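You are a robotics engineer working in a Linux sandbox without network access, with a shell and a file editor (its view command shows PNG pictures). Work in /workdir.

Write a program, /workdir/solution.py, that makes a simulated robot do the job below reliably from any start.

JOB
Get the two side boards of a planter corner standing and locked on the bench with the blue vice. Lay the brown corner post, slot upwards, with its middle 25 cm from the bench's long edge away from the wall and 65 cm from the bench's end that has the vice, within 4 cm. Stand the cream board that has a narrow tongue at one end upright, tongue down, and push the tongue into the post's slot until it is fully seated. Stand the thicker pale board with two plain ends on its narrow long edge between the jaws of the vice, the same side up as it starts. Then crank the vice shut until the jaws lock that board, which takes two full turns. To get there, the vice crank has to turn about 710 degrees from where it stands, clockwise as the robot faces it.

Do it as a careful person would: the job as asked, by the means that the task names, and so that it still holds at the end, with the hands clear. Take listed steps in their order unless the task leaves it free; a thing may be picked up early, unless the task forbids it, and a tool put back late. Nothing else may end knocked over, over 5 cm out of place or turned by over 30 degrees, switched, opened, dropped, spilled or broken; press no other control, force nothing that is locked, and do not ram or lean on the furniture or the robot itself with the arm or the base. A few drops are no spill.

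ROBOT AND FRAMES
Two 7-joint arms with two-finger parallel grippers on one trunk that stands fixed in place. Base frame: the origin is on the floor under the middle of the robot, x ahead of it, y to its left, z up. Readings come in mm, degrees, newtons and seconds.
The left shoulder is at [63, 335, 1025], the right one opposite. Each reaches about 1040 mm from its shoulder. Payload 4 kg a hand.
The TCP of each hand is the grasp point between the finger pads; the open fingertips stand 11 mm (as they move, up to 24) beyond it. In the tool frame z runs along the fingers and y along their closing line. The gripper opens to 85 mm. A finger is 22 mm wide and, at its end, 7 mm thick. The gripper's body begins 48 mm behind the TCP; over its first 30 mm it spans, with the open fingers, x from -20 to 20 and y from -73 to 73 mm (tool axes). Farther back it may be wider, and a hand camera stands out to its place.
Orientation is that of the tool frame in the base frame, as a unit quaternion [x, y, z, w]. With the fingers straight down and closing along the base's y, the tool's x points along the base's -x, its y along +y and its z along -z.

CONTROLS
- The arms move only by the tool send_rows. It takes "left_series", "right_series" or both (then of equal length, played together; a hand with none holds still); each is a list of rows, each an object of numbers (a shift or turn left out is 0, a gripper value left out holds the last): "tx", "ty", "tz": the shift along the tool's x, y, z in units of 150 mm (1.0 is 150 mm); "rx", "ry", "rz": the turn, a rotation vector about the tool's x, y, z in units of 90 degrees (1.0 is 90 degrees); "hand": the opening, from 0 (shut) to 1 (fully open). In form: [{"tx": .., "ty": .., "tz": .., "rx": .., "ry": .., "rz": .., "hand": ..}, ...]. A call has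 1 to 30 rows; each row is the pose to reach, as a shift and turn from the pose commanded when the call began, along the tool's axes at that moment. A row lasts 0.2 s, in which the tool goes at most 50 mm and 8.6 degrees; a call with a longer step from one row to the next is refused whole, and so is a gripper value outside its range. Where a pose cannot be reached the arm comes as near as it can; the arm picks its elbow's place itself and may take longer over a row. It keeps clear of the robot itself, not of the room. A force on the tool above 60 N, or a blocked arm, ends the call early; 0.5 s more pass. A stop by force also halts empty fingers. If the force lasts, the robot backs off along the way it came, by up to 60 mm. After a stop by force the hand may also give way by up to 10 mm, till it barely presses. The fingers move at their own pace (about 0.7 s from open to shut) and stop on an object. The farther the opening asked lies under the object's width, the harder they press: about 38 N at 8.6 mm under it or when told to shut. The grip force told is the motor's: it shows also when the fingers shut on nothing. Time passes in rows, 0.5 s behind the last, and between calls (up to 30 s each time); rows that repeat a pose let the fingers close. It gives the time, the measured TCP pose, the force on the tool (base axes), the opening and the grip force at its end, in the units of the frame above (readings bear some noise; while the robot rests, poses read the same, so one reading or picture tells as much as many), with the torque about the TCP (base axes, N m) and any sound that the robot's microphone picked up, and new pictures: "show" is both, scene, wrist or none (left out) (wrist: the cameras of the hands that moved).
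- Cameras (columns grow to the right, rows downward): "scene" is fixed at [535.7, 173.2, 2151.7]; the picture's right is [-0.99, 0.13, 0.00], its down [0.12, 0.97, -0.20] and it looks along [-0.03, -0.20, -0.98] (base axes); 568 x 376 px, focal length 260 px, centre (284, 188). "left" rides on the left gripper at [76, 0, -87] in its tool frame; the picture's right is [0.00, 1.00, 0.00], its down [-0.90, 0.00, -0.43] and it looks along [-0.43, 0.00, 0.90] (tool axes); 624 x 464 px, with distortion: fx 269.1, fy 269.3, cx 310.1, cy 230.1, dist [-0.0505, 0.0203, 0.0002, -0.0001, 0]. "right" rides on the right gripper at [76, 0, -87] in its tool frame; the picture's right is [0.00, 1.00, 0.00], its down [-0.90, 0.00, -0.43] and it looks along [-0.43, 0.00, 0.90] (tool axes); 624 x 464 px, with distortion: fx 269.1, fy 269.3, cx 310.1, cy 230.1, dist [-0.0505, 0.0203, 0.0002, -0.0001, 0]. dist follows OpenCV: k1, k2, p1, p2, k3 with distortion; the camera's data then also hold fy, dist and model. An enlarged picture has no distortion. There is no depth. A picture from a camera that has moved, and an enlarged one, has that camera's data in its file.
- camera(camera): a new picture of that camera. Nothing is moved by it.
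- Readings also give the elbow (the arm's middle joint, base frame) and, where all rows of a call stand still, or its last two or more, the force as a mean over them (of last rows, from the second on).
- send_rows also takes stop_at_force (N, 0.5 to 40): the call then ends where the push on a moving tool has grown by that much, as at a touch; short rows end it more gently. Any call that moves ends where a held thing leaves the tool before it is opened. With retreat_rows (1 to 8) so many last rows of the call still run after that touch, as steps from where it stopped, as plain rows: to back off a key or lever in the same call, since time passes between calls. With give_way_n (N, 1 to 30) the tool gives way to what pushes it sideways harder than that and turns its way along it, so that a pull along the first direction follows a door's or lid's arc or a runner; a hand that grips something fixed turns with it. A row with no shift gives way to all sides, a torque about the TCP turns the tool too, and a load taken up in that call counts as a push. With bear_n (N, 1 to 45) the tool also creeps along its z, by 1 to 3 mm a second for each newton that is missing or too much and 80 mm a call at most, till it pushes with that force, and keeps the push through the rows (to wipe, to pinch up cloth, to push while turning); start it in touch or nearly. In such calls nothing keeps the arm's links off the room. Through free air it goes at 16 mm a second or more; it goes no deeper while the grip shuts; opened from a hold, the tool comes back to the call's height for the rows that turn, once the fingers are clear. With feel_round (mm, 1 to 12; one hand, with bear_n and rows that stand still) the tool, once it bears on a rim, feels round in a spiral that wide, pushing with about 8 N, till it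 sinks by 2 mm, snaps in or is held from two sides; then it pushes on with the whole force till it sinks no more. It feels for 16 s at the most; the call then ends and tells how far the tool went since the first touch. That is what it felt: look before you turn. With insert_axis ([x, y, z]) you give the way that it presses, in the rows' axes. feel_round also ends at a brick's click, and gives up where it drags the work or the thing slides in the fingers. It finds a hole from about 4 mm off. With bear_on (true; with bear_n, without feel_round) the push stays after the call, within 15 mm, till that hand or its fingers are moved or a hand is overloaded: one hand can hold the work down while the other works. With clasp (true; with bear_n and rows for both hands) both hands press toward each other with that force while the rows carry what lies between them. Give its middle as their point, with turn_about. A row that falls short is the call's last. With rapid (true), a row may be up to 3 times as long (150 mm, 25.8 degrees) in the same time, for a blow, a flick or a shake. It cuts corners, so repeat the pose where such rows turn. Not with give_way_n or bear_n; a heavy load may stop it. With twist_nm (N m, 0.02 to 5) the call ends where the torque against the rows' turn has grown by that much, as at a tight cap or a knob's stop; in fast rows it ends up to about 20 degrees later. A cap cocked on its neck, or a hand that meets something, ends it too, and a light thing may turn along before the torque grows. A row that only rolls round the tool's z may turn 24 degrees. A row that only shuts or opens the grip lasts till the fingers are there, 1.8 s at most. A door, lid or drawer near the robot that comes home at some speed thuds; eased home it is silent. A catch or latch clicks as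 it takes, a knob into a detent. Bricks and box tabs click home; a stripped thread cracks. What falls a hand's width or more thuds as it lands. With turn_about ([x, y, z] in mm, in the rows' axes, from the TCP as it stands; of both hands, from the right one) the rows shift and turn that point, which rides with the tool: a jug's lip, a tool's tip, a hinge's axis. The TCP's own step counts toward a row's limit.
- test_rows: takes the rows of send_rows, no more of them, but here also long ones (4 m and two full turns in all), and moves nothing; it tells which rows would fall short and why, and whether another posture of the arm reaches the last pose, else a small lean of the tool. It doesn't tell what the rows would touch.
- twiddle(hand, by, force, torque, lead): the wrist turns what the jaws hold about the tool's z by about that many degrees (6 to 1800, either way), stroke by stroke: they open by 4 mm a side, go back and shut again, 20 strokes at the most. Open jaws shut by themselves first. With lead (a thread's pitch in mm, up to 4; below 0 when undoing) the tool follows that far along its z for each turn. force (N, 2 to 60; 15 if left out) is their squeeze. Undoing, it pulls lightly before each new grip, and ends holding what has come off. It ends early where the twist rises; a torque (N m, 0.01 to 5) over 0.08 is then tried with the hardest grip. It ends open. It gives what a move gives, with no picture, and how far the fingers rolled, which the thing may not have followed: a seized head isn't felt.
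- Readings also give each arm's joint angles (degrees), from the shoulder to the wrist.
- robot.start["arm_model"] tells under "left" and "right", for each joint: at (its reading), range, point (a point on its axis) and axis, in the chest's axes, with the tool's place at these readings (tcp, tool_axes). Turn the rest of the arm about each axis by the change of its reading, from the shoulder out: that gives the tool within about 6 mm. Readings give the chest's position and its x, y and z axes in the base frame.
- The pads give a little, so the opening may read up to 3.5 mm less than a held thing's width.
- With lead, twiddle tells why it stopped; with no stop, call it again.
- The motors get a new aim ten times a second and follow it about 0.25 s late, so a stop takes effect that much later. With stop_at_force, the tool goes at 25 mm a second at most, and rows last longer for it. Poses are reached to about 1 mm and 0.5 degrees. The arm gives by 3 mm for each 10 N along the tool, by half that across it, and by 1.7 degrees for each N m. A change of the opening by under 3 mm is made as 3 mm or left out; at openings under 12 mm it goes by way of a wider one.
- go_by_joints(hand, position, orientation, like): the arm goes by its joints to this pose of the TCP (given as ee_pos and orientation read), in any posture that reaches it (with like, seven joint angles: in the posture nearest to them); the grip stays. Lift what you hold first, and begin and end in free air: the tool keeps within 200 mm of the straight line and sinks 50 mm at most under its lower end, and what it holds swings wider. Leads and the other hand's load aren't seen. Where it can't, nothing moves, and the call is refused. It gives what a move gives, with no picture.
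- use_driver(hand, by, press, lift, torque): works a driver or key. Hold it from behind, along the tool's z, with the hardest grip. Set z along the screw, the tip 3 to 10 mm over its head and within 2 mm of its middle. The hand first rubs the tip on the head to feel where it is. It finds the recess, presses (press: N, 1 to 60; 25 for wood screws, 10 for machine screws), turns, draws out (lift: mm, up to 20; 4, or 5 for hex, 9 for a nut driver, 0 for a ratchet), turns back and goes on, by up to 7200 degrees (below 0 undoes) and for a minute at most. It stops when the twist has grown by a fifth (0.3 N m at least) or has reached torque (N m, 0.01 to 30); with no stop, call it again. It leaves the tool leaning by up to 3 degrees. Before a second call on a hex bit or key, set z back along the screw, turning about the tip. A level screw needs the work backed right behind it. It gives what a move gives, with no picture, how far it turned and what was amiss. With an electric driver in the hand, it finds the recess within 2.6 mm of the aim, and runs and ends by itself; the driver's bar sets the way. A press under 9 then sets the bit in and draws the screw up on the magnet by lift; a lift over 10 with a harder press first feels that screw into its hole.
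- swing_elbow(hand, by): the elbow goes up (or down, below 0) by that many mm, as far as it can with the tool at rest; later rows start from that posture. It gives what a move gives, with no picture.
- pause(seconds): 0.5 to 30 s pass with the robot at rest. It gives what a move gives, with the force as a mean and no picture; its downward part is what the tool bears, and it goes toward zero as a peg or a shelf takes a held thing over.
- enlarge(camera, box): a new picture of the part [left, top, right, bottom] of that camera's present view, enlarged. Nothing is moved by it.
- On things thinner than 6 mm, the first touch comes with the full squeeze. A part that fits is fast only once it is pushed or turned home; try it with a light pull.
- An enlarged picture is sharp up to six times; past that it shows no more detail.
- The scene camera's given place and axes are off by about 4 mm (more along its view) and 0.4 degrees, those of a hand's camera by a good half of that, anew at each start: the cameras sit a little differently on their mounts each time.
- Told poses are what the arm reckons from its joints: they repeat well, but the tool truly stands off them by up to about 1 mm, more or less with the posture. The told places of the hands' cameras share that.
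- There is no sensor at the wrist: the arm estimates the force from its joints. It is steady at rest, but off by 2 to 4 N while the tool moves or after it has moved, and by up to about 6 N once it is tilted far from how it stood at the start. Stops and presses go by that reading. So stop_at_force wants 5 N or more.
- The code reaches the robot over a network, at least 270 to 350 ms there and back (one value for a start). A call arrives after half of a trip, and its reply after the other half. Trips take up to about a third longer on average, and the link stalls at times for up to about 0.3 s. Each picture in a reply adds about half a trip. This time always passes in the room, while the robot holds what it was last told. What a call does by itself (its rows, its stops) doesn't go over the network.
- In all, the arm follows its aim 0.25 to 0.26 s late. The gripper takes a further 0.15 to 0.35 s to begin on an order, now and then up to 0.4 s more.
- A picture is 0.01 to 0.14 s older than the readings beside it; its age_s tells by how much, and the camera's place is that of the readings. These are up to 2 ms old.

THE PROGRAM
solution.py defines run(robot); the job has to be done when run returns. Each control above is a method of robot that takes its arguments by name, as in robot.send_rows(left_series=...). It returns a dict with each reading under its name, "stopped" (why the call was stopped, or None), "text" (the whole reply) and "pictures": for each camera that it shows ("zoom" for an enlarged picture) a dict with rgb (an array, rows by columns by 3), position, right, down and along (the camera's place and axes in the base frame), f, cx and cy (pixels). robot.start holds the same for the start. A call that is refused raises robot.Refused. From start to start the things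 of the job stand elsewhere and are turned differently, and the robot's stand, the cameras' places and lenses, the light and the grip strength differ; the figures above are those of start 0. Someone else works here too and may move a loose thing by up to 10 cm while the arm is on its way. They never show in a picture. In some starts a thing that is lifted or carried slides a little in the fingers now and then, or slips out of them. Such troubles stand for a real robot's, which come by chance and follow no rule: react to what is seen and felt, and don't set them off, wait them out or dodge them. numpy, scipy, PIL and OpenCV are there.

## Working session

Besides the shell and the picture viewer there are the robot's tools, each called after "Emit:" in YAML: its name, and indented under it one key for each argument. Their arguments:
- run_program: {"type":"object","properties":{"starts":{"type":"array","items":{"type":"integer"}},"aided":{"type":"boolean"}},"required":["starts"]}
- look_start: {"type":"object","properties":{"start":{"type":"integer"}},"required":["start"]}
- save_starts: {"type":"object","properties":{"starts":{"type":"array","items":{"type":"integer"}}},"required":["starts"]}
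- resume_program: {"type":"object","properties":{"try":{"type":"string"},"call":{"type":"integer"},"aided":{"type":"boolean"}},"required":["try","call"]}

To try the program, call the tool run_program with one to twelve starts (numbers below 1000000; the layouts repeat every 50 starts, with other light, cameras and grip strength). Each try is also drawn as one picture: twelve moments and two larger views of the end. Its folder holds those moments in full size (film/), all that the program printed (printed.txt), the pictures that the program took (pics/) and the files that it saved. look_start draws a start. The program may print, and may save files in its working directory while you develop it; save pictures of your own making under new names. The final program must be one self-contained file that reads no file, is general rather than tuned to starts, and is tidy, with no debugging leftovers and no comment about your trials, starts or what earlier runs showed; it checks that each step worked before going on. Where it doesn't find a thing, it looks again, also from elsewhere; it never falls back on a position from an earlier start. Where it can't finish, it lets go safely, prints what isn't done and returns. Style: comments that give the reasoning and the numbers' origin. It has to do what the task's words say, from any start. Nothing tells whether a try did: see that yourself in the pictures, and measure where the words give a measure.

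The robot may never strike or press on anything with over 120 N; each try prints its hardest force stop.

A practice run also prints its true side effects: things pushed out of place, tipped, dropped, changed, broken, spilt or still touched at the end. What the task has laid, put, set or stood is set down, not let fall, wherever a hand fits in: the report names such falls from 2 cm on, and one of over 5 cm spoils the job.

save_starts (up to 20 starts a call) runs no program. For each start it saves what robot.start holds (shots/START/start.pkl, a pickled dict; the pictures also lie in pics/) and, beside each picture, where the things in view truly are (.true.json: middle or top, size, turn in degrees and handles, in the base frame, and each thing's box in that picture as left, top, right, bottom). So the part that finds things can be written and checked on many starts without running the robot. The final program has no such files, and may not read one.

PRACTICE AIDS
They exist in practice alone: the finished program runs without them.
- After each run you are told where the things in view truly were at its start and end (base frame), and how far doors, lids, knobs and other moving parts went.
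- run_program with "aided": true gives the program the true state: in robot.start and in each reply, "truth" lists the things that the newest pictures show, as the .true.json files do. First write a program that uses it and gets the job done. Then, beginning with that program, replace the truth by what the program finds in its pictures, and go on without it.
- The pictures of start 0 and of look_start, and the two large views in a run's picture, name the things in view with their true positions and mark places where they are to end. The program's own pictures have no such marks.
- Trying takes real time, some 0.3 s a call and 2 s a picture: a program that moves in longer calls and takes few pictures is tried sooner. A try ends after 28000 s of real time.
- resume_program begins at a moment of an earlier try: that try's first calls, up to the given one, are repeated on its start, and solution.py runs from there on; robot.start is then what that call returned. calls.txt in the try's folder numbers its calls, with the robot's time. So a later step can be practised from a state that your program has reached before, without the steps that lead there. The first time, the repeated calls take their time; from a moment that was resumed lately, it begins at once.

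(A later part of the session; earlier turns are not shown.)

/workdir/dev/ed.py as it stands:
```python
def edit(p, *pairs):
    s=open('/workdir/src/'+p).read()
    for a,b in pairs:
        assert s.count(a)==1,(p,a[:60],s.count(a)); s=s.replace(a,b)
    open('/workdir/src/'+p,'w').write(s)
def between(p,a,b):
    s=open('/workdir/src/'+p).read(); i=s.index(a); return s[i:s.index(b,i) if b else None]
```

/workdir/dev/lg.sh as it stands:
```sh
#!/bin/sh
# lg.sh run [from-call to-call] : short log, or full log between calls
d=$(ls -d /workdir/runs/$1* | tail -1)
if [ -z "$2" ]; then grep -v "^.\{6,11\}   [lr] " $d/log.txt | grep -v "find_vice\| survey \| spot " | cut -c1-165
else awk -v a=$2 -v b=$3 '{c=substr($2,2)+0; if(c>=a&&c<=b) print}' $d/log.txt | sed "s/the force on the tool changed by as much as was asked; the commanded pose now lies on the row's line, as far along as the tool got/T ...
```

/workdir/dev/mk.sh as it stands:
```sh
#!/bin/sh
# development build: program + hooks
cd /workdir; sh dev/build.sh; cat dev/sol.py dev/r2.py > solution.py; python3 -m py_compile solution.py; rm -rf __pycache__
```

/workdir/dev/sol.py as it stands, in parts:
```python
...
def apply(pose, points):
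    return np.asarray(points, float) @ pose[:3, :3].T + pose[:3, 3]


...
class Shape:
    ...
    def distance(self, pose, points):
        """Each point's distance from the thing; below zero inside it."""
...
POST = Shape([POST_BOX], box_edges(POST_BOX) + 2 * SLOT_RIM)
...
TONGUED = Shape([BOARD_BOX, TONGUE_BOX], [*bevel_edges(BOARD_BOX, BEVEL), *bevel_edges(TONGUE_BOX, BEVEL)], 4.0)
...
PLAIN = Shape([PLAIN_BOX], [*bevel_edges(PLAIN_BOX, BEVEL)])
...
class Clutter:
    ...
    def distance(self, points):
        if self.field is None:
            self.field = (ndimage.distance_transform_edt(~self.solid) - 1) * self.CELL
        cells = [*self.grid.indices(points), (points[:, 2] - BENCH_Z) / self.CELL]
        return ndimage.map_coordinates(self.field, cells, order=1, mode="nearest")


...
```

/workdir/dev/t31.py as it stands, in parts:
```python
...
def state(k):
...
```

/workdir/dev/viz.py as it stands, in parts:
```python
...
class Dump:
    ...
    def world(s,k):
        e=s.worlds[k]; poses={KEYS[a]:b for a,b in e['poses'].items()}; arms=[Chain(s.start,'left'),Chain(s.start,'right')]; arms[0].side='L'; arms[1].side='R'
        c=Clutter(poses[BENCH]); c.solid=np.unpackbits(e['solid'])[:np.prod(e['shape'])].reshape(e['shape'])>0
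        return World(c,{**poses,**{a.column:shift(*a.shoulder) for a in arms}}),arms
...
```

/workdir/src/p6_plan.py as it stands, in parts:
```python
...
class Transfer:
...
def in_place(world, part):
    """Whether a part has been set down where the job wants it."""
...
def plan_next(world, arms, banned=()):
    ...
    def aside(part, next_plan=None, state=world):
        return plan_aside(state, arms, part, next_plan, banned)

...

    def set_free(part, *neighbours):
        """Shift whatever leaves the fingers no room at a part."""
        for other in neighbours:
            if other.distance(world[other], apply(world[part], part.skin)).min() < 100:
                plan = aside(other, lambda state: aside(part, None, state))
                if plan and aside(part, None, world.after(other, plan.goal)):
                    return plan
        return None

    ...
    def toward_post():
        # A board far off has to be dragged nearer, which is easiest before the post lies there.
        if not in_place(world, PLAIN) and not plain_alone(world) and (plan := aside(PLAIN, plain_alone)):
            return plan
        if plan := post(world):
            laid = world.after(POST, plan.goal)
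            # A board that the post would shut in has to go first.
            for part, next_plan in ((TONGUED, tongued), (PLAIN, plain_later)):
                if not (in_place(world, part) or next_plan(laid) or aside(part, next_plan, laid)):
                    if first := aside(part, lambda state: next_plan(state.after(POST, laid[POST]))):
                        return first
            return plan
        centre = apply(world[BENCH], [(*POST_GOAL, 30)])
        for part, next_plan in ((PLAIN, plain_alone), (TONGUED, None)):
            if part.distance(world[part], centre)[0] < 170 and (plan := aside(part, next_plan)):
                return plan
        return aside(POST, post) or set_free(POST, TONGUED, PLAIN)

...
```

Emit:
run_program:
  starts: [53,54,69,58,59,60,61,62]
  aided: true

```text
start 53: the program ran to its end; ended at 615 s after 205 calls; force stops 0; side effects: none; picture: runs/029_start53/film.png
truly, at the start (base frame, mm): mortised post middle [660.0, -73.0, 882.0], turned -75.0 degrees; joinery bench top top [880.0, 450.0, 850.0], turned -90.0 degrees; tenoned rail middle [747.0, 261.0, 865.0], turned 166.0 degrees; mortise top [660.0, -73.0, 875.0], turned -75.0 degrees; door rail middle [886.0, -54.0, 885.0], turned 136.0 degrees; vice jaws top [636.0, -330.0, 900.0], turned -90.0 degrees; vice crank middle [449.0, -330.0, 974.0], turned to 0.0 degrees (shut 0.0, open 1800.0); vice jaw middle [586.0, -330.0, 930.0], slid to 0.0 (shut 0.0, open 50.0)
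truly, at the end (base frame, mm): mortised post middle [757.0, 99.0, 882.0], turned -30.0 degrees; tenoned rail middle [757.0, 99.0, 976.0], turned 51.0 degrees; mortise top [757.0, 99.0, 875.0], turned -30.0 degrees; door rail middle [646.0, -327.0, 935.0], turned -90.0 degrees; vice jaws top [636.0, -330.0, 900.0], turned -90.0 degrees; vice crank middle [449.0, -325.0, 974.0], turned to 713.7 degrees (shut 0.0, open 1800.0)
truly, parts that move: vice crank turns from 0 (shut) to 1800 (open) degrees: 0 at the start, 0 to 713.7 on the way, 713.7 at the end; vice jaw slides from 0 (shut) to 50 (open) mm: 0 at the start, 0 to 19.8 on the way, 19.8 at the end; radio volume knob turns from 0 (shut) to 270 (open) degrees: 0 at the start, 0 to 0 on the way, 0 at the end; radio tuning knob turns from 0 (shut) to 270 (open) degrees: 0 at the start, 0 to 0 on the way, 0 at the end
Trying again: the post is not where it was.
Trying again: the left hand was stopped (stopped in row 7 (left hand): the held thing left the tool; the commanded pose is now the measured one).
The job is done.
plbL4.5 t-45 x8 h60 | pobL4.9 t-30 x1 h0 | pobL5.4 t-30 x1 h0 | pobL4.8 t30 x-1 h0 | tobL6.0 t0 x30 h30 | toSR1.7 t25 x-14 h130 | plVR1.6 t-30 x5 h60 | crank left 0.6 [0.42, -0.31, -0.85] sim 615 s, 205 calls, 43 pics

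start 54: the program ran to its end; ended at 612 s after 207 calls; force stops 0; side effects: none; picture: runs/029_start54/film.png
truly, at the start (base frame, mm): mortised post middle [677.0, 329.0, 882.0], turned -83.0 degrees; joinery bench top top [830.0, 550.0, 850.0], turned -90.0 degrees; tenoned rail middle [634.0, 633.0, 865.0], turned -57.0 degrees; mortise top [677.0, 329.0, 875.0], turned -83.0 degrees; door rail middle [856.0, 159.0, 885.0], turned 121.0 degrees; vice jaws top [586.0, -230.0, 900.0], turned -90.0 degrees; vice crank middle [399.0, -230.0, 974.0], turned to 0.0 degrees (shut 0.0, open 1800.0); vice jaw middle [536.0, -230.0, 930.0], slid to 0.0 (shut 0.0, open 50.0)
truly, at the end (base frame, mm): mortised post middle [707.0, 199.0, 882.0], turned -60.0 degrees; joinery bench top top [830.0, 550.0, 850.0], turned -90.0 degrees; tenoned rail middle [707.0, 199.0, 976.0], turned 74.0 degrees; mortise top [707.0, 199.0, 875.0], turned -60.0 degrees; door rail middle [596.0, -230.0, 935.0], turned 90.0 degrees; vice crank middle [399.0, -225.0, 974.0], turned to 713.8 degrees (shut 0.0, open 1800.0)
truly, parts that move: vice crank turns from 0 (shut) to 1800 (open) degrees: 0 at the start, 0 to 713.8 on the way, 713.8 at the end; vice jaw slides from 0 (shut) to 50 (open) mm: 0 at the start, 0 to 19.8 on the way, 19.8 at the end; wax warmer switch turns from 0 (shut) to 90 (open) degrees: 0 at the start, 0 to 0 on the way, 0 at the end; radio volume knob turns from 0 (shut) to 270 (open) degrees: 0 at the start, 0 to 0 on the way, 0 at the end; radio tuning knob turns from 0 (shut) to 270 (open) degrees: 0 at the start, 0 to 0 on the way, 0 at the end
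Trying again: the post is not where it was.
The job is done.
pobL6.1 t-15 x0 h0 | pobL6.1 t15 x0 h0 | pobL1.2 t15 x0 h0 | pobL6.0 t15 x0 h0 | plbL4.6 t-45 x8 h30 | toSL1.0 t35 x-15 h140 | plVR0.8 t0 x0 h45 | crank left 0.5 [0.42, -0.0, -0.91] sim 611 s, 207 calls, 40 pics

start 69: the program ran to its end; ended at 462 s after 156 calls; force stops 0; side effects: none; picture: runs/029_start69/film.png
truly, at the start (base frame, mm): mortised post middle [606.0, -42.0, 882.0], turned -51.0 degrees; tenoned rail middle [755.0, 221.0, 865.0], turned 162.0 degrees; mortise top [606.0, -42.0, 875.0], turned -51.0 degrees; door rail middle [936.0, -202.0, 885.0], turned 1.0 degrees; vice jaws top [636.0, -330.0, 900.0], turned -90.0 degrees; vice crank middle [449.0, -330.0, 974.0], turned to 0.0 degrees (shut 0.0, open 1800.0); vice jaw middle [586.0, -330.0, 930.0], slid to 0.0 (shut 0.0, open 50.0)
truly, at the end (base frame, mm): mortised post middle [758.0, 98.0, 882.0], turned -15.0 degrees; tenoned rail middle [758.0, 98.0, 976.0], turned -107.0 degrees; door rail middle [646.0, -332.0, 935.0], turned 90.0 degrees; vice jaws top [636.0, -330.0, 900.0], turned -90.0 degrees; vice crank middle [449.0, -325.0, 974.0], turned to 713.6 degrees (shut 0.0, open 1800.0)
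truly, parts that move: vice crank turns from 0 (shut) to 1800 (open) degrees: 0 at the start, 0 to 713.6 on the way, 713.6 at the end; vice jaw slides from 0 (shut) to 50 (open) mm: 0 at the start, 0 to 19.8 on the way, 19.8 at the end; radio volume knob turns from 0 (shut) to 270 (open) degrees: 0 at the start, 0 to 0 on the way, 0 at the end; radio tuning knob turns from 0 (shut) to 270 (open) degrees: 0 at the start, 0 to 0 on the way, 0 at the end; wax warmer switch turns from 0 (shut) to 90 (open) degrees: 0 at the start, 0 to 0 on the way, 0 at the end
Trying again: the tongued board is not where it was.
The job is done.
pobL4.7 t-15 x0 h0 | tobL5.6 t0 x30 h60 | tobL8.5 t0 x0 l-12 h58 | toSR0.8 t35 x-15 h136 | plVR2.8 t45 x-8 h85 | crank left 0.6 [0.42, -0.31, -0.85] sim 462 s, 156 calls, 33 pics

start 58: the program ran to its end; ended at 352 s after 129 calls; force stops 0; side effects: none; picture: runs/029_start58/film.png
truly, at the start (base frame, mm): mortised post middle [593.0, 267.0, 882.0], turned -98.0 degrees; joinery bench top top [780.0, 450.0, 850.0], turned -90.0 degrees; tenoned rail middle [559.0, 529.0, 865.0], turned -171.0 degrees; mortise top [593.0, 267.0, 875.0], turned -98.0 degrees; door rail middle [652.0, -28.0, 885.0], turned 0.0 degrees; vice jaws top [536.0, -330.0, 900.0], turned -90.0 degrees; vice crank middle [349.0, -330.0, 974.0], turned to 0.0 degrees (shut 0.0, open 1800.0); vice jaw middle [486.0, -330.0, 930.0], slid to 0.0 (shut 0.0, open 50.0)
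truly, at the end (base frame, mm): mortised post middle [654.0, 97.0, 882.0], turned 179.0 degrees; joinery bench top top [780.0, 450.0, 850.0], turned -90.0 degrees; tenoned rail middle [654.0, 97.0, 976.0], turned -78.0 degrees; door rail middle [546.0, -331.0, 935.0], turned 90.0 degrees; vice crank middle [349.0, -326.0, 974.0], turned to 714.8 degrees (shut 0.0, open 1800.0)
truly, parts that move: vice crank turns from 0 (shut) to 1800 (open) degrees: 0 at the start, 0 to 714.8 on the way, 714.8 at the end; vice jaw slides from 0 (shut) to 50 (open) mm: 0 at the start, 0 to 19.9 on the way, 19.9 at the end; wax warmer switch turns from 0 (shut) to 90 (open) degrees: 0 at the start, 0 to 0 on the way, 0 at the end; radio volume knob turns from 0 (shut) to 270 (open) degrees: 0 at the start, 0 to 0 on the way, 0 at the end; radio tuning knob turns from 0 (shut) to 270 (open) degrees: 0 at the start, 0 to 0 on the way, 0 at the end
The job is done.
pobL4.5 t0 x0 h0 | tobL1.3 t0 x0 h0 | toSL0.7 t35 x-15 h138 | plVR1.2 t15 x-3 h45 | crank left 0.8 [0.42, -0.58, -0.69] sim 352 s, 129 calls, 26 pics

start 59: the program ran to its end; ended at 353 s after 129 calls; force stops 0; side effects: none; picture: runs/029_start59/film.png
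truly, at the start (base frame, mm): mortised post middle [413.0, 470.0, 882.0], turned 92.0 degrees; joinery bench top top [233.0, 940.0, 850.0], turned -45.0 degrees; tenoned rail middle [230.0, 712.0, 865.0], turned -50.0 degrees; mortise top [413.0, 470.0, 875.0], turned 92.0 degrees; door rail middle [523.0, 729.0, 885.0], turned 170.0 degrees; vice jaws top [612.0, 216.0, 900.0], turned -45.0 degrees; vice crank middle [480.0, 84.0, 974.0], turned to 0.0 degrees (shut 0.0, open 1800.0); vice jaw middle [577.0, 181.0, 930.0], slid to 0.0 (shut 0.0, open 50.0)
truly, at the end (base frame, mm): mortised post middle [392.0, 604.0, 882.0], turned 30.0 degrees; joinery bench top top [233.0, 940.0, 850.0], turned -45.0 degrees; tenoned rail middle [392.0, 604.0, 976.0], turned 71.0 degrees; mortise top [392.0, 604.0, 875.0], turned 30.0 degrees; door rail middle [619.0, 223.0, 935.0], turned 135.0 degrees; vice jaws top [612.0, 216.0, 900.0], turned -45.0 degrees; vice crank middle [476.0, 88.0, 974.0], turned to 713.8 degrees (shut 0.0, open 1800.0)
truly, parts that move: vice crank turns from 0 (shut) to 1800 (open) degrees: 0 at the start, 0 to 713.8 on the way, 713.8 at the end; vice jaw slides from 0 (shut) to 50 (open) mm: 0 at the start, 0 to 19.8 on the way, 19.8 at the end; radio volume knob turns from 0 (shut) to 270 (open) degrees: 0 at the start, 0 to 0 on the way, 0 at the end; radio tuning knob turns from 0 (shut) to 270 (open) degrees: 0 at the start, 0 to 0 on the way, 0 at the end; wax warmer switch turns from 0 (shut) to 90 (open) degrees: 0 at the start, 0 to 0 on the way, 0 at the end
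The job is done.
plbL1.1 t0 x0 h0 | pobL1.0 t0 x0 h0 | toSL0.7 t35 x-15 h110 | plVL0.9 t0 x0 h50 | crank left 0.5 [0.42, -0.0, -0.91] sim 352 s, 129 calls, 27 pics

start 60: the program ran to its end; ended at 566 s after 196 calls; force stops 0; side effects: none; picture: runs/029_start60/film.png
truly, at the start (base frame, mm): mortised post middle [579.0, -33.0, 882.0], turned -32.0 degrees; joinery bench top top [830.0, 500.0, 850.0], turned -90.0 degrees; tenoned rail middle [502.0, 334.0, 865.0], turned 76.0 degrees; mortise top [579.0, -33.0, 875.0], turned -32.0 degrees; door rail middle [838.0, 196.0, 885.0], turned -148.0 degrees; vice jaws top [586.0, -280.0, 900.0], turned -90.0 degrees; vice crank middle [399.0, -280.0, 974.0], turned to 0.0 degrees (shut 0.0, open 1800.0); vice jaw middle [536.0, -280.0, 930.0], slid to 0.0 (shut 0.0, open 50.0)
truly, at the end (base frame, mm): mortised post middle [704.0, 152.0, 882.0], turned 15.0 degrees; joinery bench top top [830.0, 500.0, 850.0], turned -90.0 degrees; tenoned rail middle [704.0, 152.0, 976.0], turned -136.0 degrees; mortise top [704.0, 152.0, 875.0], turned 15.0 degrees; door rail middle [596.0, -280.0, 935.0], turned 90.0 degrees; vice crank middle [399.0, -276.0, 974.0], turned to 714.6 degrees (shut 0.0, open 1800.0)
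truly, parts that move: vice crank turns from 0 (shut) to 1800 (open) degrees: 0 at the start, 0 to 714.6 on the way, 714.6 at the end; vice jaw slides from 0 (shut) to 50 (open) mm: 0 at the start, 0 to 19.9 on the way, 19.9 at the end; radio volume knob turns from 0 (shut) to 270 (open) degrees: 0 at the start, 0 to 0 on the way, 0 at the end; radio tuning knob turns from 0 (shut) to 270 (open) degrees: 0 at the start, 0 to 0 on the way, 0 at the end; wax warmer switch turns from 0 (shut) to 90 (open) degrees: 0 at the start, 0 to 0 on the way, 0 at the end
Trying again: the plain board is not where it was.
Trying again: the left hand was stopped (stopped in row 7 (left hand): the held thing left the tool; the commanded pose is now the measured one).
The job is done.
plbL5.2 t30 x-70 drag h0 | plbL2.1 t-30 x5 h0 | plbL1.4 t-15 x3 h19 | pobL1.2 t-15 x0 h0 | toSL0.7 t35 x-15 h136 | plVL3.5 t-45 x8 h210 | crank left 0.6 [0.42, -0.31, -0.85] sim 565 s, 196 calls, 38 pics

start 61: the program ran to its end; ended at 421 s after 153 calls; force stops 0; side effects: none; picture: runs/029_start61/film.png
truly, at the start (base frame, mm): mortised post middle [532.0, 67.0, 882.0], turned 78.0 degrees; joinery bench top top [830.0, 450.0, 850.0], turned -90.0 degrees; tenoned rail middle [617.0, 527.0, 865.0], turned 41.0 degrees; mortise top [532.0, 67.0, 875.0], turned 78.0 degrees; door rail middle [787.0, 62.0, 885.0], turned 29.0 degrees; vice jaws top [586.0, -330.0, 900.0], turned -90.0 degrees; vice crank middle [399.0, -330.0, 974.0], turned to 0.0 degrees (shut 0.0, open 1800.0); vice jaw middle [536.0, -330.0, 930.0], slid to 0.0 (shut 0.0, open 50.0)
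truly, at the end (base frame, mm): mortised post middle [704.0, 102.0, 882.0], turned 15.0 degrees; joinery bench top top [830.0, 450.0, 850.0], turned -90.0 degrees; tenoned rail middle [704.0, 102.0, 976.0], turned 25.0 degrees; door rail middle [596.0, -329.0, 935.0], turned 90.0 degrees; vice jaws top [586.0, -330.0, 900.0], turned -90.0 degrees; vice crank middle [399.0, -325.0, 974.0], turned to 713.9 degrees (shut 0.0, open 1800.0)
truly, parts that move: vice crank turns from 0 (shut) to 1800 (open) degrees: 0 at the start, 0 to 713.9 on the way, 713.9 at the end; vice jaw slides from 0 (shut) to 50 (open) mm: 0 at the start, 0 to 19.8 on the way, 19.8 at the end; wax warmer switch turns from 0 (shut) to 90 (open) degrees: 0 at the start, 0 to 0 on the way, 0 at the end; radio volume knob turns from 0 (shut) to 270 (open) degrees: 0 at the start, 0 to 0 on the way, 0 at the end; radio tuning knob turns from 0 (shut) to 270 (open) degrees: 0 at the start, 0 to 0 on the way, 0 at the end
Trying again: the plain board is not where it was.
The job is done.
plbR1.5 t30 x-5 h0 | pobL1.6 t15 x0 h0 | toSL1.0 t35 x-15 h138 | plVR1.4 t15 x-3 h60 | plVR1.3 t15 x-3 h59 | crank left 0.6 [0.42, -0.31, -0.85] sim 421 s, 153 calls, 33 pics

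start 62: the program ran to its end; ended at 354 s after 133 calls; force stops 0; side effects: none; picture: runs/029_start62/film.png
truly, at the start (base frame, mm): mortised post middle [645.0, 245.0, 882.0], turned 165.0 degrees; joinery bench top top [830.0, 450.0, 850.0], turned -90.0 degrees; tenoned rail middle [597.0, 531.0, 865.0], turned 126.0 degrees; mortise top [645.0, 245.0, 875.0], turned 165.0 degrees; door rail middle [897.0, 55.0, 885.0], turned -79.0 degrees; vice jaws top [586.0, -330.0, 900.0], turned -90.0 degrees; vice crank middle [399.0, -330.0, 974.0], turned to 0.0 degrees (shut 0.0, open 1800.0); vice jaw middle [536.0, -330.0, 930.0], slid to 0.0 (shut 0.0, open 50.0)
truly, at the end (base frame, mm): mortised post middle [704.0, 101.0, 882.0], turned -179.0 degrees; joinery bench top top [830.0, 450.0, 850.0], turned -90.0 degrees; tenoned rail middle [704.0, 101.0, 976.0], turned 87.0 degrees; door rail middle [596.0, -329.0, 935.0], turned -90.0 degrees; vice crank middle [399.0, -325.0, 974.0], turned to 713.9 degrees (shut 0.0, open 1800.0)
truly, parts that move: vice crank turns from 0 (shut) to 1800 (open) degrees: 0 at the start, 0 to 713.9 on the way, 713.9 at the end; vice jaw slides from 0 (shut) to 50 (open) mm: 0 at the start, 0 to 19.8 on the way, 19.8 at the end; wax warmer switch turns from 0 (shut) to 90 (open) degrees: 0 at the start, 0 to 0 on the way, 0 at the end; radio volume knob turns from 0 (shut) to 270 (open) degrees: 0 at the start, 0 to 0 on the way, 0 at the end; radio tuning knob turns from 0 (shut) to 270 (open) degrees: 0 at the start, 0 to 0 on the way, 0 at the end
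The job is done.
plbL6.9 t-27 x5 l-25 h0 | pobL1.5 t-15 x0 h0 | toSL1.2 t25 x-14 h130 | plVR0.8 t0 x0 h45 | crank left 0.6 [0.42, -0.31, -0.85] sim 353 s, 133 calls, 26 pics
```

```bash
cd /workdir/dev; sh lg.sh 029_start54 | cut -c1-170 | head -70; grep "see_slot\|see_held" ../runs/029_start53/log.txt ../runs/029_start69/log.txt | cut -c1-200
```

```text
   48 c14 PLAN pobL6.1 t-15 x0 h0 17s
   79 c19 fit 6 track post sup 0.90 ends 0.92 by [ 0.4 -0.7  0. ] [ 0.   0.  -0.1] err [-0.6  0.2  0.5] yaw -0.3 tilt 0/0.0
   84 c23 fit 7 track post sup 0.19 ends 0.29 by [-3.9  5.   0. ] [0.  0.  0.7] err [ 65.9 -43.2   0.5] yaw -0.6 tilt 0/0.0
   84 c23 ## Trying again: the post is not where it was.
  114 c38 fit 9 track post sup 0.96 ends 0.92 by [-1.   0.4 -0. ] [ 0.  0. -0.] err [-1.   1.1  0.5] yaw -0.0 tilt 0/0.0
  114 c38 PLAN pobL6.1 t15 x0 h0 14s
  154 c43 fit 12 track post sup 0.88 ends 0.93 by [ 0.1 -0.2  0. ] [-0.  -0.   0.2] err [-1.1  1.   0.5] yaw 0.2 tilt 0/0.0
  159 c47 fit 13 track post sup 0.77 ends 0.95 by [-0.5 -0.2 -0. ] [ 0.   0.  -0.5] err [-1.4  1.4  0.5] yaw -0.3 tilt 0/0.0
  177 c56 fit 14 track post sup 0.88 ends 0.92 by [0.1 0.2 0. ] [0.  0.  0.5] err [-1.   0.7  0.5] yaw -0.4 tilt 0/0.0
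  189 c60 PLAN pobL1.2 t15 x0 h0 68s
  238 c65 fit 16 track post sup 0.95 ends 0.95 by [0.7 0.1 0. ] [0. 0. 0.] err [-0.6  0.2  0.5] yaw -0.4 tilt 0/0.0
  243 c69 fit 17 track post sup 0.87 ends 0.95 by [0.3 0.1 0. ] [ 0.   0.  -0.2] err [-0.4 -0.   0.5] yaw -0.6 tilt 0/0.0
  261 c78 fit 18 track post sup 0.94 ends 0.95 by [-1.9  0.   0. ] [ 0.  0. -0.] err [-1.   0.4  0.5] yaw 0.5 tilt 0/0.0
  272 c82 PLAN pobL6.0 t15 x0 h0 15s
  307 c87 fit 20 track post sup 0.86 ends 0.93 by [-0.8 -0.   0. ] [ 0.  0. -0.] err [-1.4  1.1  0.5] yaw 0.5 tilt 0/0.0
  312 c91 fit 21 track post sup 0.78 ends 0.94 by [-0.1 -0.1  0. ] [ 0.   0.  -0.2] err [-1.5  1.1  0.5] yaw 0.3 tilt 0/0.0
  329 c100 fit 22 track post sup 0.86 ends 0.92 by [ 1.2 -0.1  0. ] [ 0.   0.  -0.3] err [-0.7  0.7  0.5] yaw -0.3 tilt 0/0.0
  341 c104 PLAN plbL4.6 t-45 x8 h30 11s
  374 c109 fit 24 track plain sup 0.78 ends 0.84 by [ 1.7 -1.   0. ] [ 0.  0. -0.] err [-1.5  1.2  0. ] yaw 0.2 tilt 0/0.0
  380 c113 fit 25 track plain sup 0.77 ends 0.85 by [-0.1 -0.2  0. ] [ 0.  0. -0.] err [-1.3  1.2  0. ] yaw 0.2 tilt 0/0.0
  400 c122 fit 26 track plain sup 0.78 ends 0.89 by [-0.9  0.6  0. ] [ 0.   0.  -0.1] err [-1.5  1.1  0. ] yaw 0.1 tilt 0/0.0
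  411 c126 PLAN toSL1.0 t35 x-15 h140 1s
  432 c131 fit 28 track tongued sup 0.74 ends 0.69 by [-1.5  0.8  0. ] [ 0.  0. -0.] err [-1.7  1.3  0. ] yaw 0.5 tilt 0/0.0
  438 c135 fit 29 track tongued sup 0.79 ends 0.81 by [0.6 0.1 0. ] [ 0.   0.  -0.1] err [-1.2  0.8  0. ] yaw 0.5 tilt 0/0.0
  444 c138 fit 30 track tongued sup 0.85 ends 0.81 by [-0.  0.  0.] [0.  0.  0.1] err [-1.2  1.8  0. ] yaw 0.6 tilt 0/0.0
  451 c141 fit 31 see_held tongued sup 0.78 ends 0.81 by [ 0.2  0.  -1.2] [ 0.  -0.5  0. ] err [0.7 0.1 0.3] yaw 64.0 tilt 90/89.4
  455 c144 fit 32 see_held tongued sup 0.80 ends 0.83 by [ 0.1  0.  -0.2] [-0.  -0.3 -0. ] err [0.9 0.3 0.6] yaw -10.2 tilt 90/89.7
  455 c144 fit 32 see_slot slot sup 0.97 ends 0.89 by [1.2 1.2 0. ] [ 0.   0.  -0.1] err [0.9 0.3 0.5] yaw -0.4 tilt 0/0.0
  455 c144 fit 32 see_slot slot sup 0.97 ends 0.89 by [ 0.   0.2 -0.2] [ 0.  0. -0.] err [1.1 0.4 0.3] yaw -0.4 tilt 0/0.0
  468 c150 fit 33 track tongued sup 0.67 ends 0.51 by [ 0.   0.2 -0.1] [ 0.1  0.  -0. ] err [1.3 0.2 0. ] yaw -44.4 tilt 90/90.0
  480 c154 PLAN plVR0.8 t0 x0 h45 0s
  499 c159 fit 35 track plain sup 0.76 ends 0.77 by [-0.8 -1.1  0. ] [0.  0.  0.1] err [-0.  1.  0.] yaw 0.2 tilt 0/0.0
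  505 c163 fit 36 track plain sup 0.79 ends 0.89 by [ 0.9 -0.2  0. ] [0. 0. 0.] err [-0.3  1.8  0. ] yaw 0.2 tilt 0/0.0
  525 c172 fit 37 track plain sup 0.72 ends 0.73 by [ 1.  -1.3  0. ] [0. 0. 0.] err [1.6 1.7 0. ] yaw 0.2 tilt 0/0.0
  535 c176 PLAN crank left 0.5 [0.42, -0.0, -0.91] 2s
  611 c207 ## The job is done.
../runs/029_start53/log.txt:  449 c139 fit 33 see_held tongued sup 0.72 ends 0.67 by [ 0.2 -0.  -1.1] [-0.   0.2 -0. ] err [-0.6 -1.2 -1.7] yaw 44.9 tilt 90/89.6
../runs/029_start53/log.txt:  453 c142 fit 34 see_held tongued sup 0.73 ends 0.69 by [-0.1  0.   0. ] [-0.  -0.2  0. ] err [-0.3 -1.  -2.2] yaw -11.7 tilt 90/89.9
../runs/029_start53/log.txt:  453 c142 fit 34 see_slot slot sup 0.70 ends 0.48 by [ 0.2 -6.3  0. ] [0.  0.  0.4] err [-2.9 -4.4  0.5] yaw 0.5 tilt 0/0.0
../runs/029_start53/log.txt:  453 c142 fit 34 see_slot slot sup 0.96 ends 0.96 by [ 0.4  3.1 -2.3] [ 0.   0.  -0.6] err [-1.  -2.  -1.8] yaw -0.1 tilt 0/0.0
../runs/029_start53/log.txt:  454 c144 fit 35 see_held tongued sup 0.69 ends 0.66 by [ 0.1  0.  -0.2] [-0.  -0.2  0. ] err [-1.  -0.8 -1.8] yaw 0.8 tilt 90/89.7
../runs/029_start53/log.txt:  454 c144 fit 35 see_slot slot sup 0.83 ends 0.96 by [ 0. -3.  0.] [0.  0.  0.5] err [-2.5 -4.5  0.5] yaw 0.4 tilt 0/0.0
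../runs/029_start53/log.txt:  454 c144 fit 35 see_slot slot sup 0.96 ends 0.96 by [-0.1  2.5 -1.9] [ 0.   0.  -0.5] err [-1.3 -2.3 -1.4] yaw -0.1 tilt 0/0.0
../runs/029_start69/log.txt:  293 c90 fit 23 see_held tongued sup 0.68 ends 0.72 by [-0.9  0.   0.1] [-0.  -0.4  0. ] err [ 1.2 -0.1 -0.1] yaw 32.3 tilt 90/89.2
../runs/029_start69/log.txt:  297 c93 fit 24 see_held tongued sup 0.72 ends 0.77 by [ 0.2  0.  -0.2] [ 0.  -0.4 -0. ] err [ 1.8 -0.3  0.2] yaw -46.7 tilt 90/89.7
../runs/029_start69/log.txt:  297 c93 fit 24 see_slot slot sup 0.91 ends 0.88 by [-2.4 -0.3  0. ] [0.  0.  0.7] err [ 1.2 -0.8  0.5] yaw 0.1 tilt 0/0.0
../runs/029_start69/log.txt:  297 c93 fit 24 see_slot slot sup 0.91 ends 0.88 by [-0.  -0.2 -0.2] [0. 0. 0.] err [ 1.3 -0.6  0.3] yaw 0.1 tilt 0/0.0
../runs/029_start69/log.txt:  299 c95 fit 25 see_held tongued sup 0.72 ends 0.74 by [0.6 0.  0.3] [0.  0.7 0. ] err [ 1.6 -0.9 -0.6] yaw 11.3 tilt 91/89.2
../runs/029_start69/log.txt:  299 c95 fit 25 see_slot slot sup 0.91 ends 0.94 by [-0.2  0.4  0. ] [ 0.  0. -0.] err [ 1.4 -1.1  0.5] yaw 0.1 tilt 0/0.0
../runs/029_start69/log.txt:  299 c95 fit 25 see_slot slot sup 0.92 ends 0.94 by [-0.  -0.8 -0.7] [0. 0. 0.] err [ 1.6 -0.3 -0.2] yaw 0.1 tilt 0/0.0
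```

View /workdir/runs/029_start54/film.png

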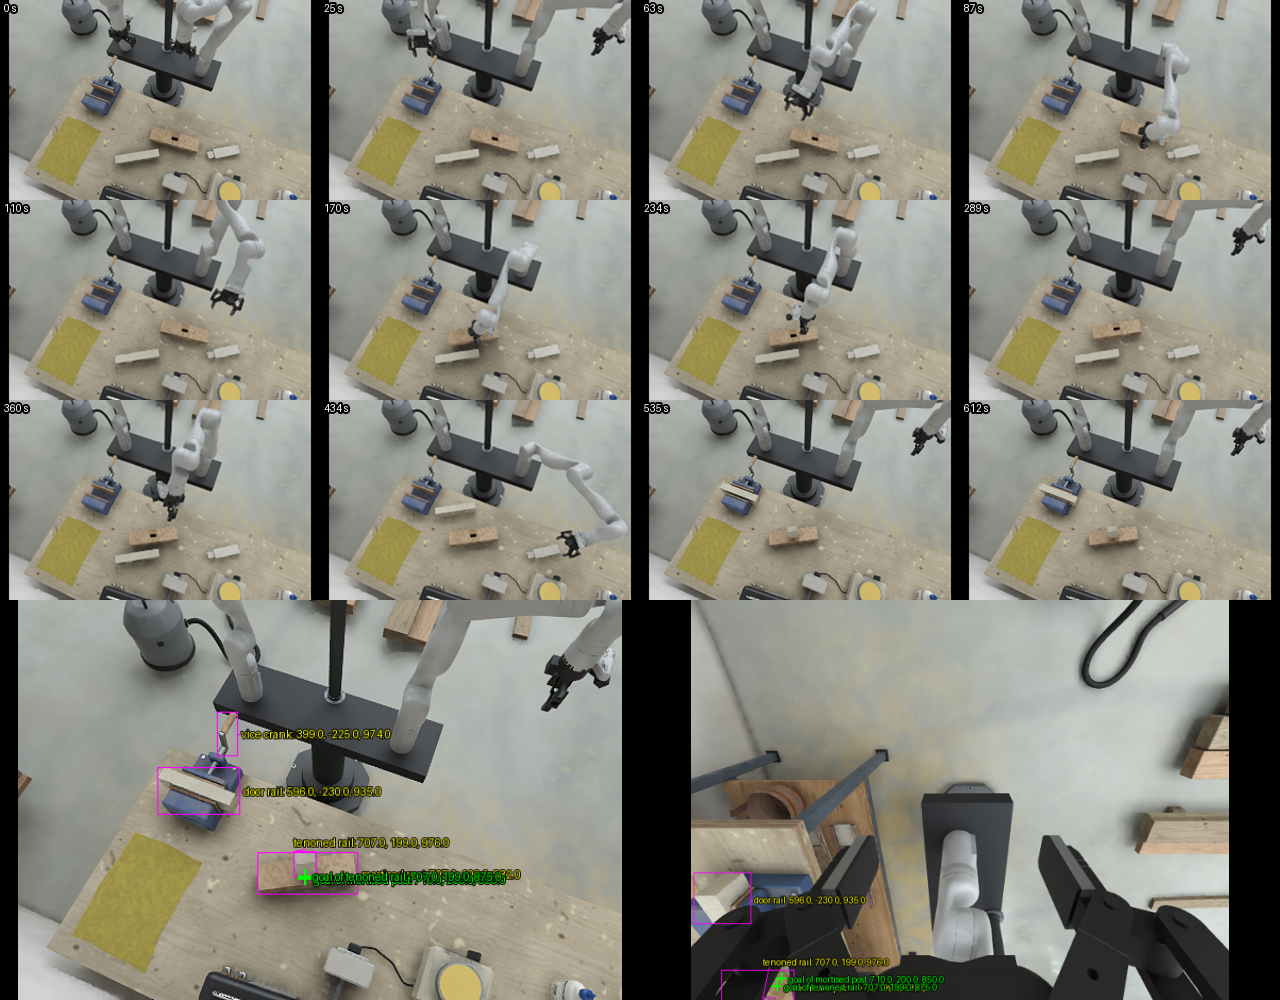

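```bash
cd /workdir/dev; python3 - <<'EOF'
import sys; sys.path.insert(0,'/workdir/dev')
from ed import *
edit('p6_plan.py',
('''    def set_free(part, *neighbours):
        """Shift whatever leaves the fingers no room at a part."""
        for other in neighbours:
            if other.distance(world[other], apply(world[part], part.skin)).min() < 100:
''','''    def crowded(state, part, other):
        """A leaning hand needs up to 100 mm of room beside a part."""
        return other.distance(state[other], apply(state[part], part.skin)).min() < 100

    def set_free(part, *neighbours):
        """Shift whatever leaves the fingers no room at a part."""
        for other in neighbours:
            if crowded(world, part, other):
'''),
('''            # A board that the post would shut in has to go first.
            for part, next_plan in ((TONGUED, tongued), (PLAIN, plain_later)):
                if not (in_place(world, part) or next_plan(laid) or aside(part, next_plan, laid)):
''','''            # A board that has to be shifted anyway goes first if the post might shut it in.
            for part, next_plan in ((TONGUED, tongued), (PLAIN, plain_later)):
                if in_place(world, part) or next_plan(laid):
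                    continue
                if crowded(laid, part, POST) or not aside(part, next_plan, laid):
'''))
EOF
sh mk.sh; cat t10.py; cat par.sh
```

```text
from viz import *
import sys
def chain(w,arms,n=8):
    out=''; t0=time.time()
    for k in range(n):
        if all(in_place(w,p) for p in NAMES): break
        p=plan_next(w,arms); out+=' | '+say(p)
        if p is None: out+=' FAIL'; break
        w=w.after(p.part,p.goal)
    else: out+=' LOOP'
    return out+' %.0fs'%(time.time()-t0)
if __name__=='__main__':
  for s in eval(sys.argv[1]):
    w,arms=true_world(s); print('%2d '%s+chain(w,arms),flush=True)
export OMP_NUM_THREADS=1 OPENBLAS_NUM_THREADS=1
python3 $1 "list($2)[0::2]" > /tmp/a.txt 2>&1 &  python3 $1 "list($2)[1::2]" > /tmp/b.txt 2>&1; wait; cat /tmp/a.txt /tmp/b.txt | sort -n -s -k1,1
```

```bash
cd /workdir/dev; timeout 570 sh par.sh t10.py "range(40)" | sed 's/ h[0-9]*//g' | cut -c1-170
```

```text
 0  | pobL4.5 t-15 | tobL1.0 t0 | toSL0.9 t35 | plVR1.4 t-30 7s
 1  | plbL2.9 t-30 drag | pobL1.4 t0 | toSL1.2 t35 | plVL1.4 t0 19s
 2  | plbR8.4 t30 l35 | pobL2.4 t15 | toSL1.5 t35 | plVR0.5 t0 10s
 3  | plbL4.1 t-45 | tobL8.4 t0 l-12 | pobL1.8 t30 | toSL0.7 t35 | plVR2.0 t30 22s
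 4  | plbL3.4 t-45 | pobL1.4 t15 | toSL1.0 t35 | plVR0.9 t0 15s
 5  | tobL1.2 t0 | pobR2.4 t-30 | toSL1.3 t35 | plVR3.9 t-45 25s
 6  | plbR7.1 t30 l35 | pobR1.3 t-15 | toSL0.9 t35 | plVR1.5 t15 10s
 7  | plbR1.9 t45 | pobL1.3 t-15 | toSL0.7 t35 | plVR1.7 t30 14s
 8  | pobL4.5 t0 | tobL1.6 t0 | toSL0.7 t35 | plVR1.2 t15 4s
 9  | plbL1.1 t0 | pobL1.0 t0 | toSL0.7 t35 | plVL0.8 t0 7s
10  | plbR5.1 t-45 | pobL1.2 t15 | toSL0.7 t35 | plVR1.6 t-45 77s
11  | plbR1.5 t30 | pobL1.6 t15 | toSL1.0 t35 | plVR1.3 t15 11s
12  | plbL6.8 t27 l-25 | pobL1.5 t-15 | toSL1.2 t25 | plVR0.7 t0 7s
13  | pobL1.1 t0 | toSL1.1 t35 | plVL1.6 t15 5s
14  | plbL2.6 t-45 | pobR4.1 t0 | tobL3.1 t0 | toSL1.1 t35 | plVR0.8 t0 55s
15  | plbR2.6 t-45 | tobL1.7 t0 | pobL2.0 t15 | toSL0.8 t35 | plVR1.6 t-30 42s
16  | plbR6.7 t-45 drag | plbL2.1 t-15 | pobL3.7 t0 drag | toSL1.0 t25 | plVR1.3 t30 21s
17  | plbR7.3 t-30 l35 | tobL0.7 t0 | pobL1.5 t15 | toSL1.1 t35 | plVR1.5 t-30 11s
18  | pobL4.3 t0 | tobL1.1 t0 | toSL1.0 t35 | plVL2.7 t0 15s
19  | tobL2.3 t0 | pobL1.8 t30 | toSL0.8 t35 | plVR2.7 t45 13s
20  | pobL4.7 t0 | tobL1.9 t0 | toSL1.1 t35 | plVL1.7 t0 25s
21  | plbL5.7 t0 l-25 | pobL2.0 t0 | toSL1.8 t25 | plVL0.8 t0 7s
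22  | pobL4.6 t15 | tobL1.6 t0 | pobL1.5 t30 | toSL0.7 t35 | plVR2.4 t-30 25s
23  | plbL8.9 t-30 l-35 drag | pobL4.3 t-15 | tobL3.3 t0 | toSL1.0 t35 | plVL3.4 t-45 28s
24  | plbL2.1 t0 drag | tobL1.4 t0 | pobL1.8 t0 | toSL1.7 t25 | plVL2.2 t0 42s
25  | plbL1.0 t0 | pobL2.0 t0 | toSL1.8 t25 | plVL0.8 t0 8s
26  | pobL1.3 t0 | toSL1.0 t35 | plVL0.9 t0 4s
27  | plbR1.1 t30 | pobL2.4 t-15 | toSL1.1 t35 | plVR1.1 t15 6s
28  | plbL8.6 t0 l-35 | pobL3.9 t-30 | toSL1.7 t25 | plVR0.7 t0 8s
29  | plbL8.7 t27 l-25 | pobL1.7 t15 | toSL0.9 t35 | plVR0.7 t0 21s
30  | plbL2.6 t15 drag | pobL4.2 t0 | tobL1.6 t0 | toSL1.5 t25 | plVL1.4 t0 22s
31  | tobL1.5 t0 | pobL6.4 t-15 | plbL7.3 t-30 l-35 | toSL1.9 t35 | plVR1.4 t-15 70s
32  | plbL2.1 t30 | tobL1.1 t0 | pobL2.3 t-15 | toSL1.3 t25 | plVR1.2 t15 15s
33  | plbL2.1 t30 | pobL1.5 t-30 | toSL0.8 t35 | plVR1.7 t-45 6s
34  | pobL1.3 t-15 | toSL0.9 t35 | plVR3.8 t45 7s
35  | pobL4.6 t0 | toSL3.2 t25 | plVR4.0 t45 5s
36  | plbL1.8 t30 | pobL4.5 t15 | tobL4.0 t-15 | toSL0.9 t35 | plVR1.4 t15 44s
37  | plbR5.5 t45 drag | tobL5.0 t0 l6 | pobL2.0 t30 | toSL1.0 t35 | plVR1.9 t45 17s
38  | plbL2.6 t-15 | tobL1.4 t0 | pobL1.5 t0 | toSL1.3 t25 | plVL1.0 t-15 15s
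39  | pobL4.6 t0 | tobL0.8 t0 | toSL3.0 t45 | plVL2.8 t-15 24s
```

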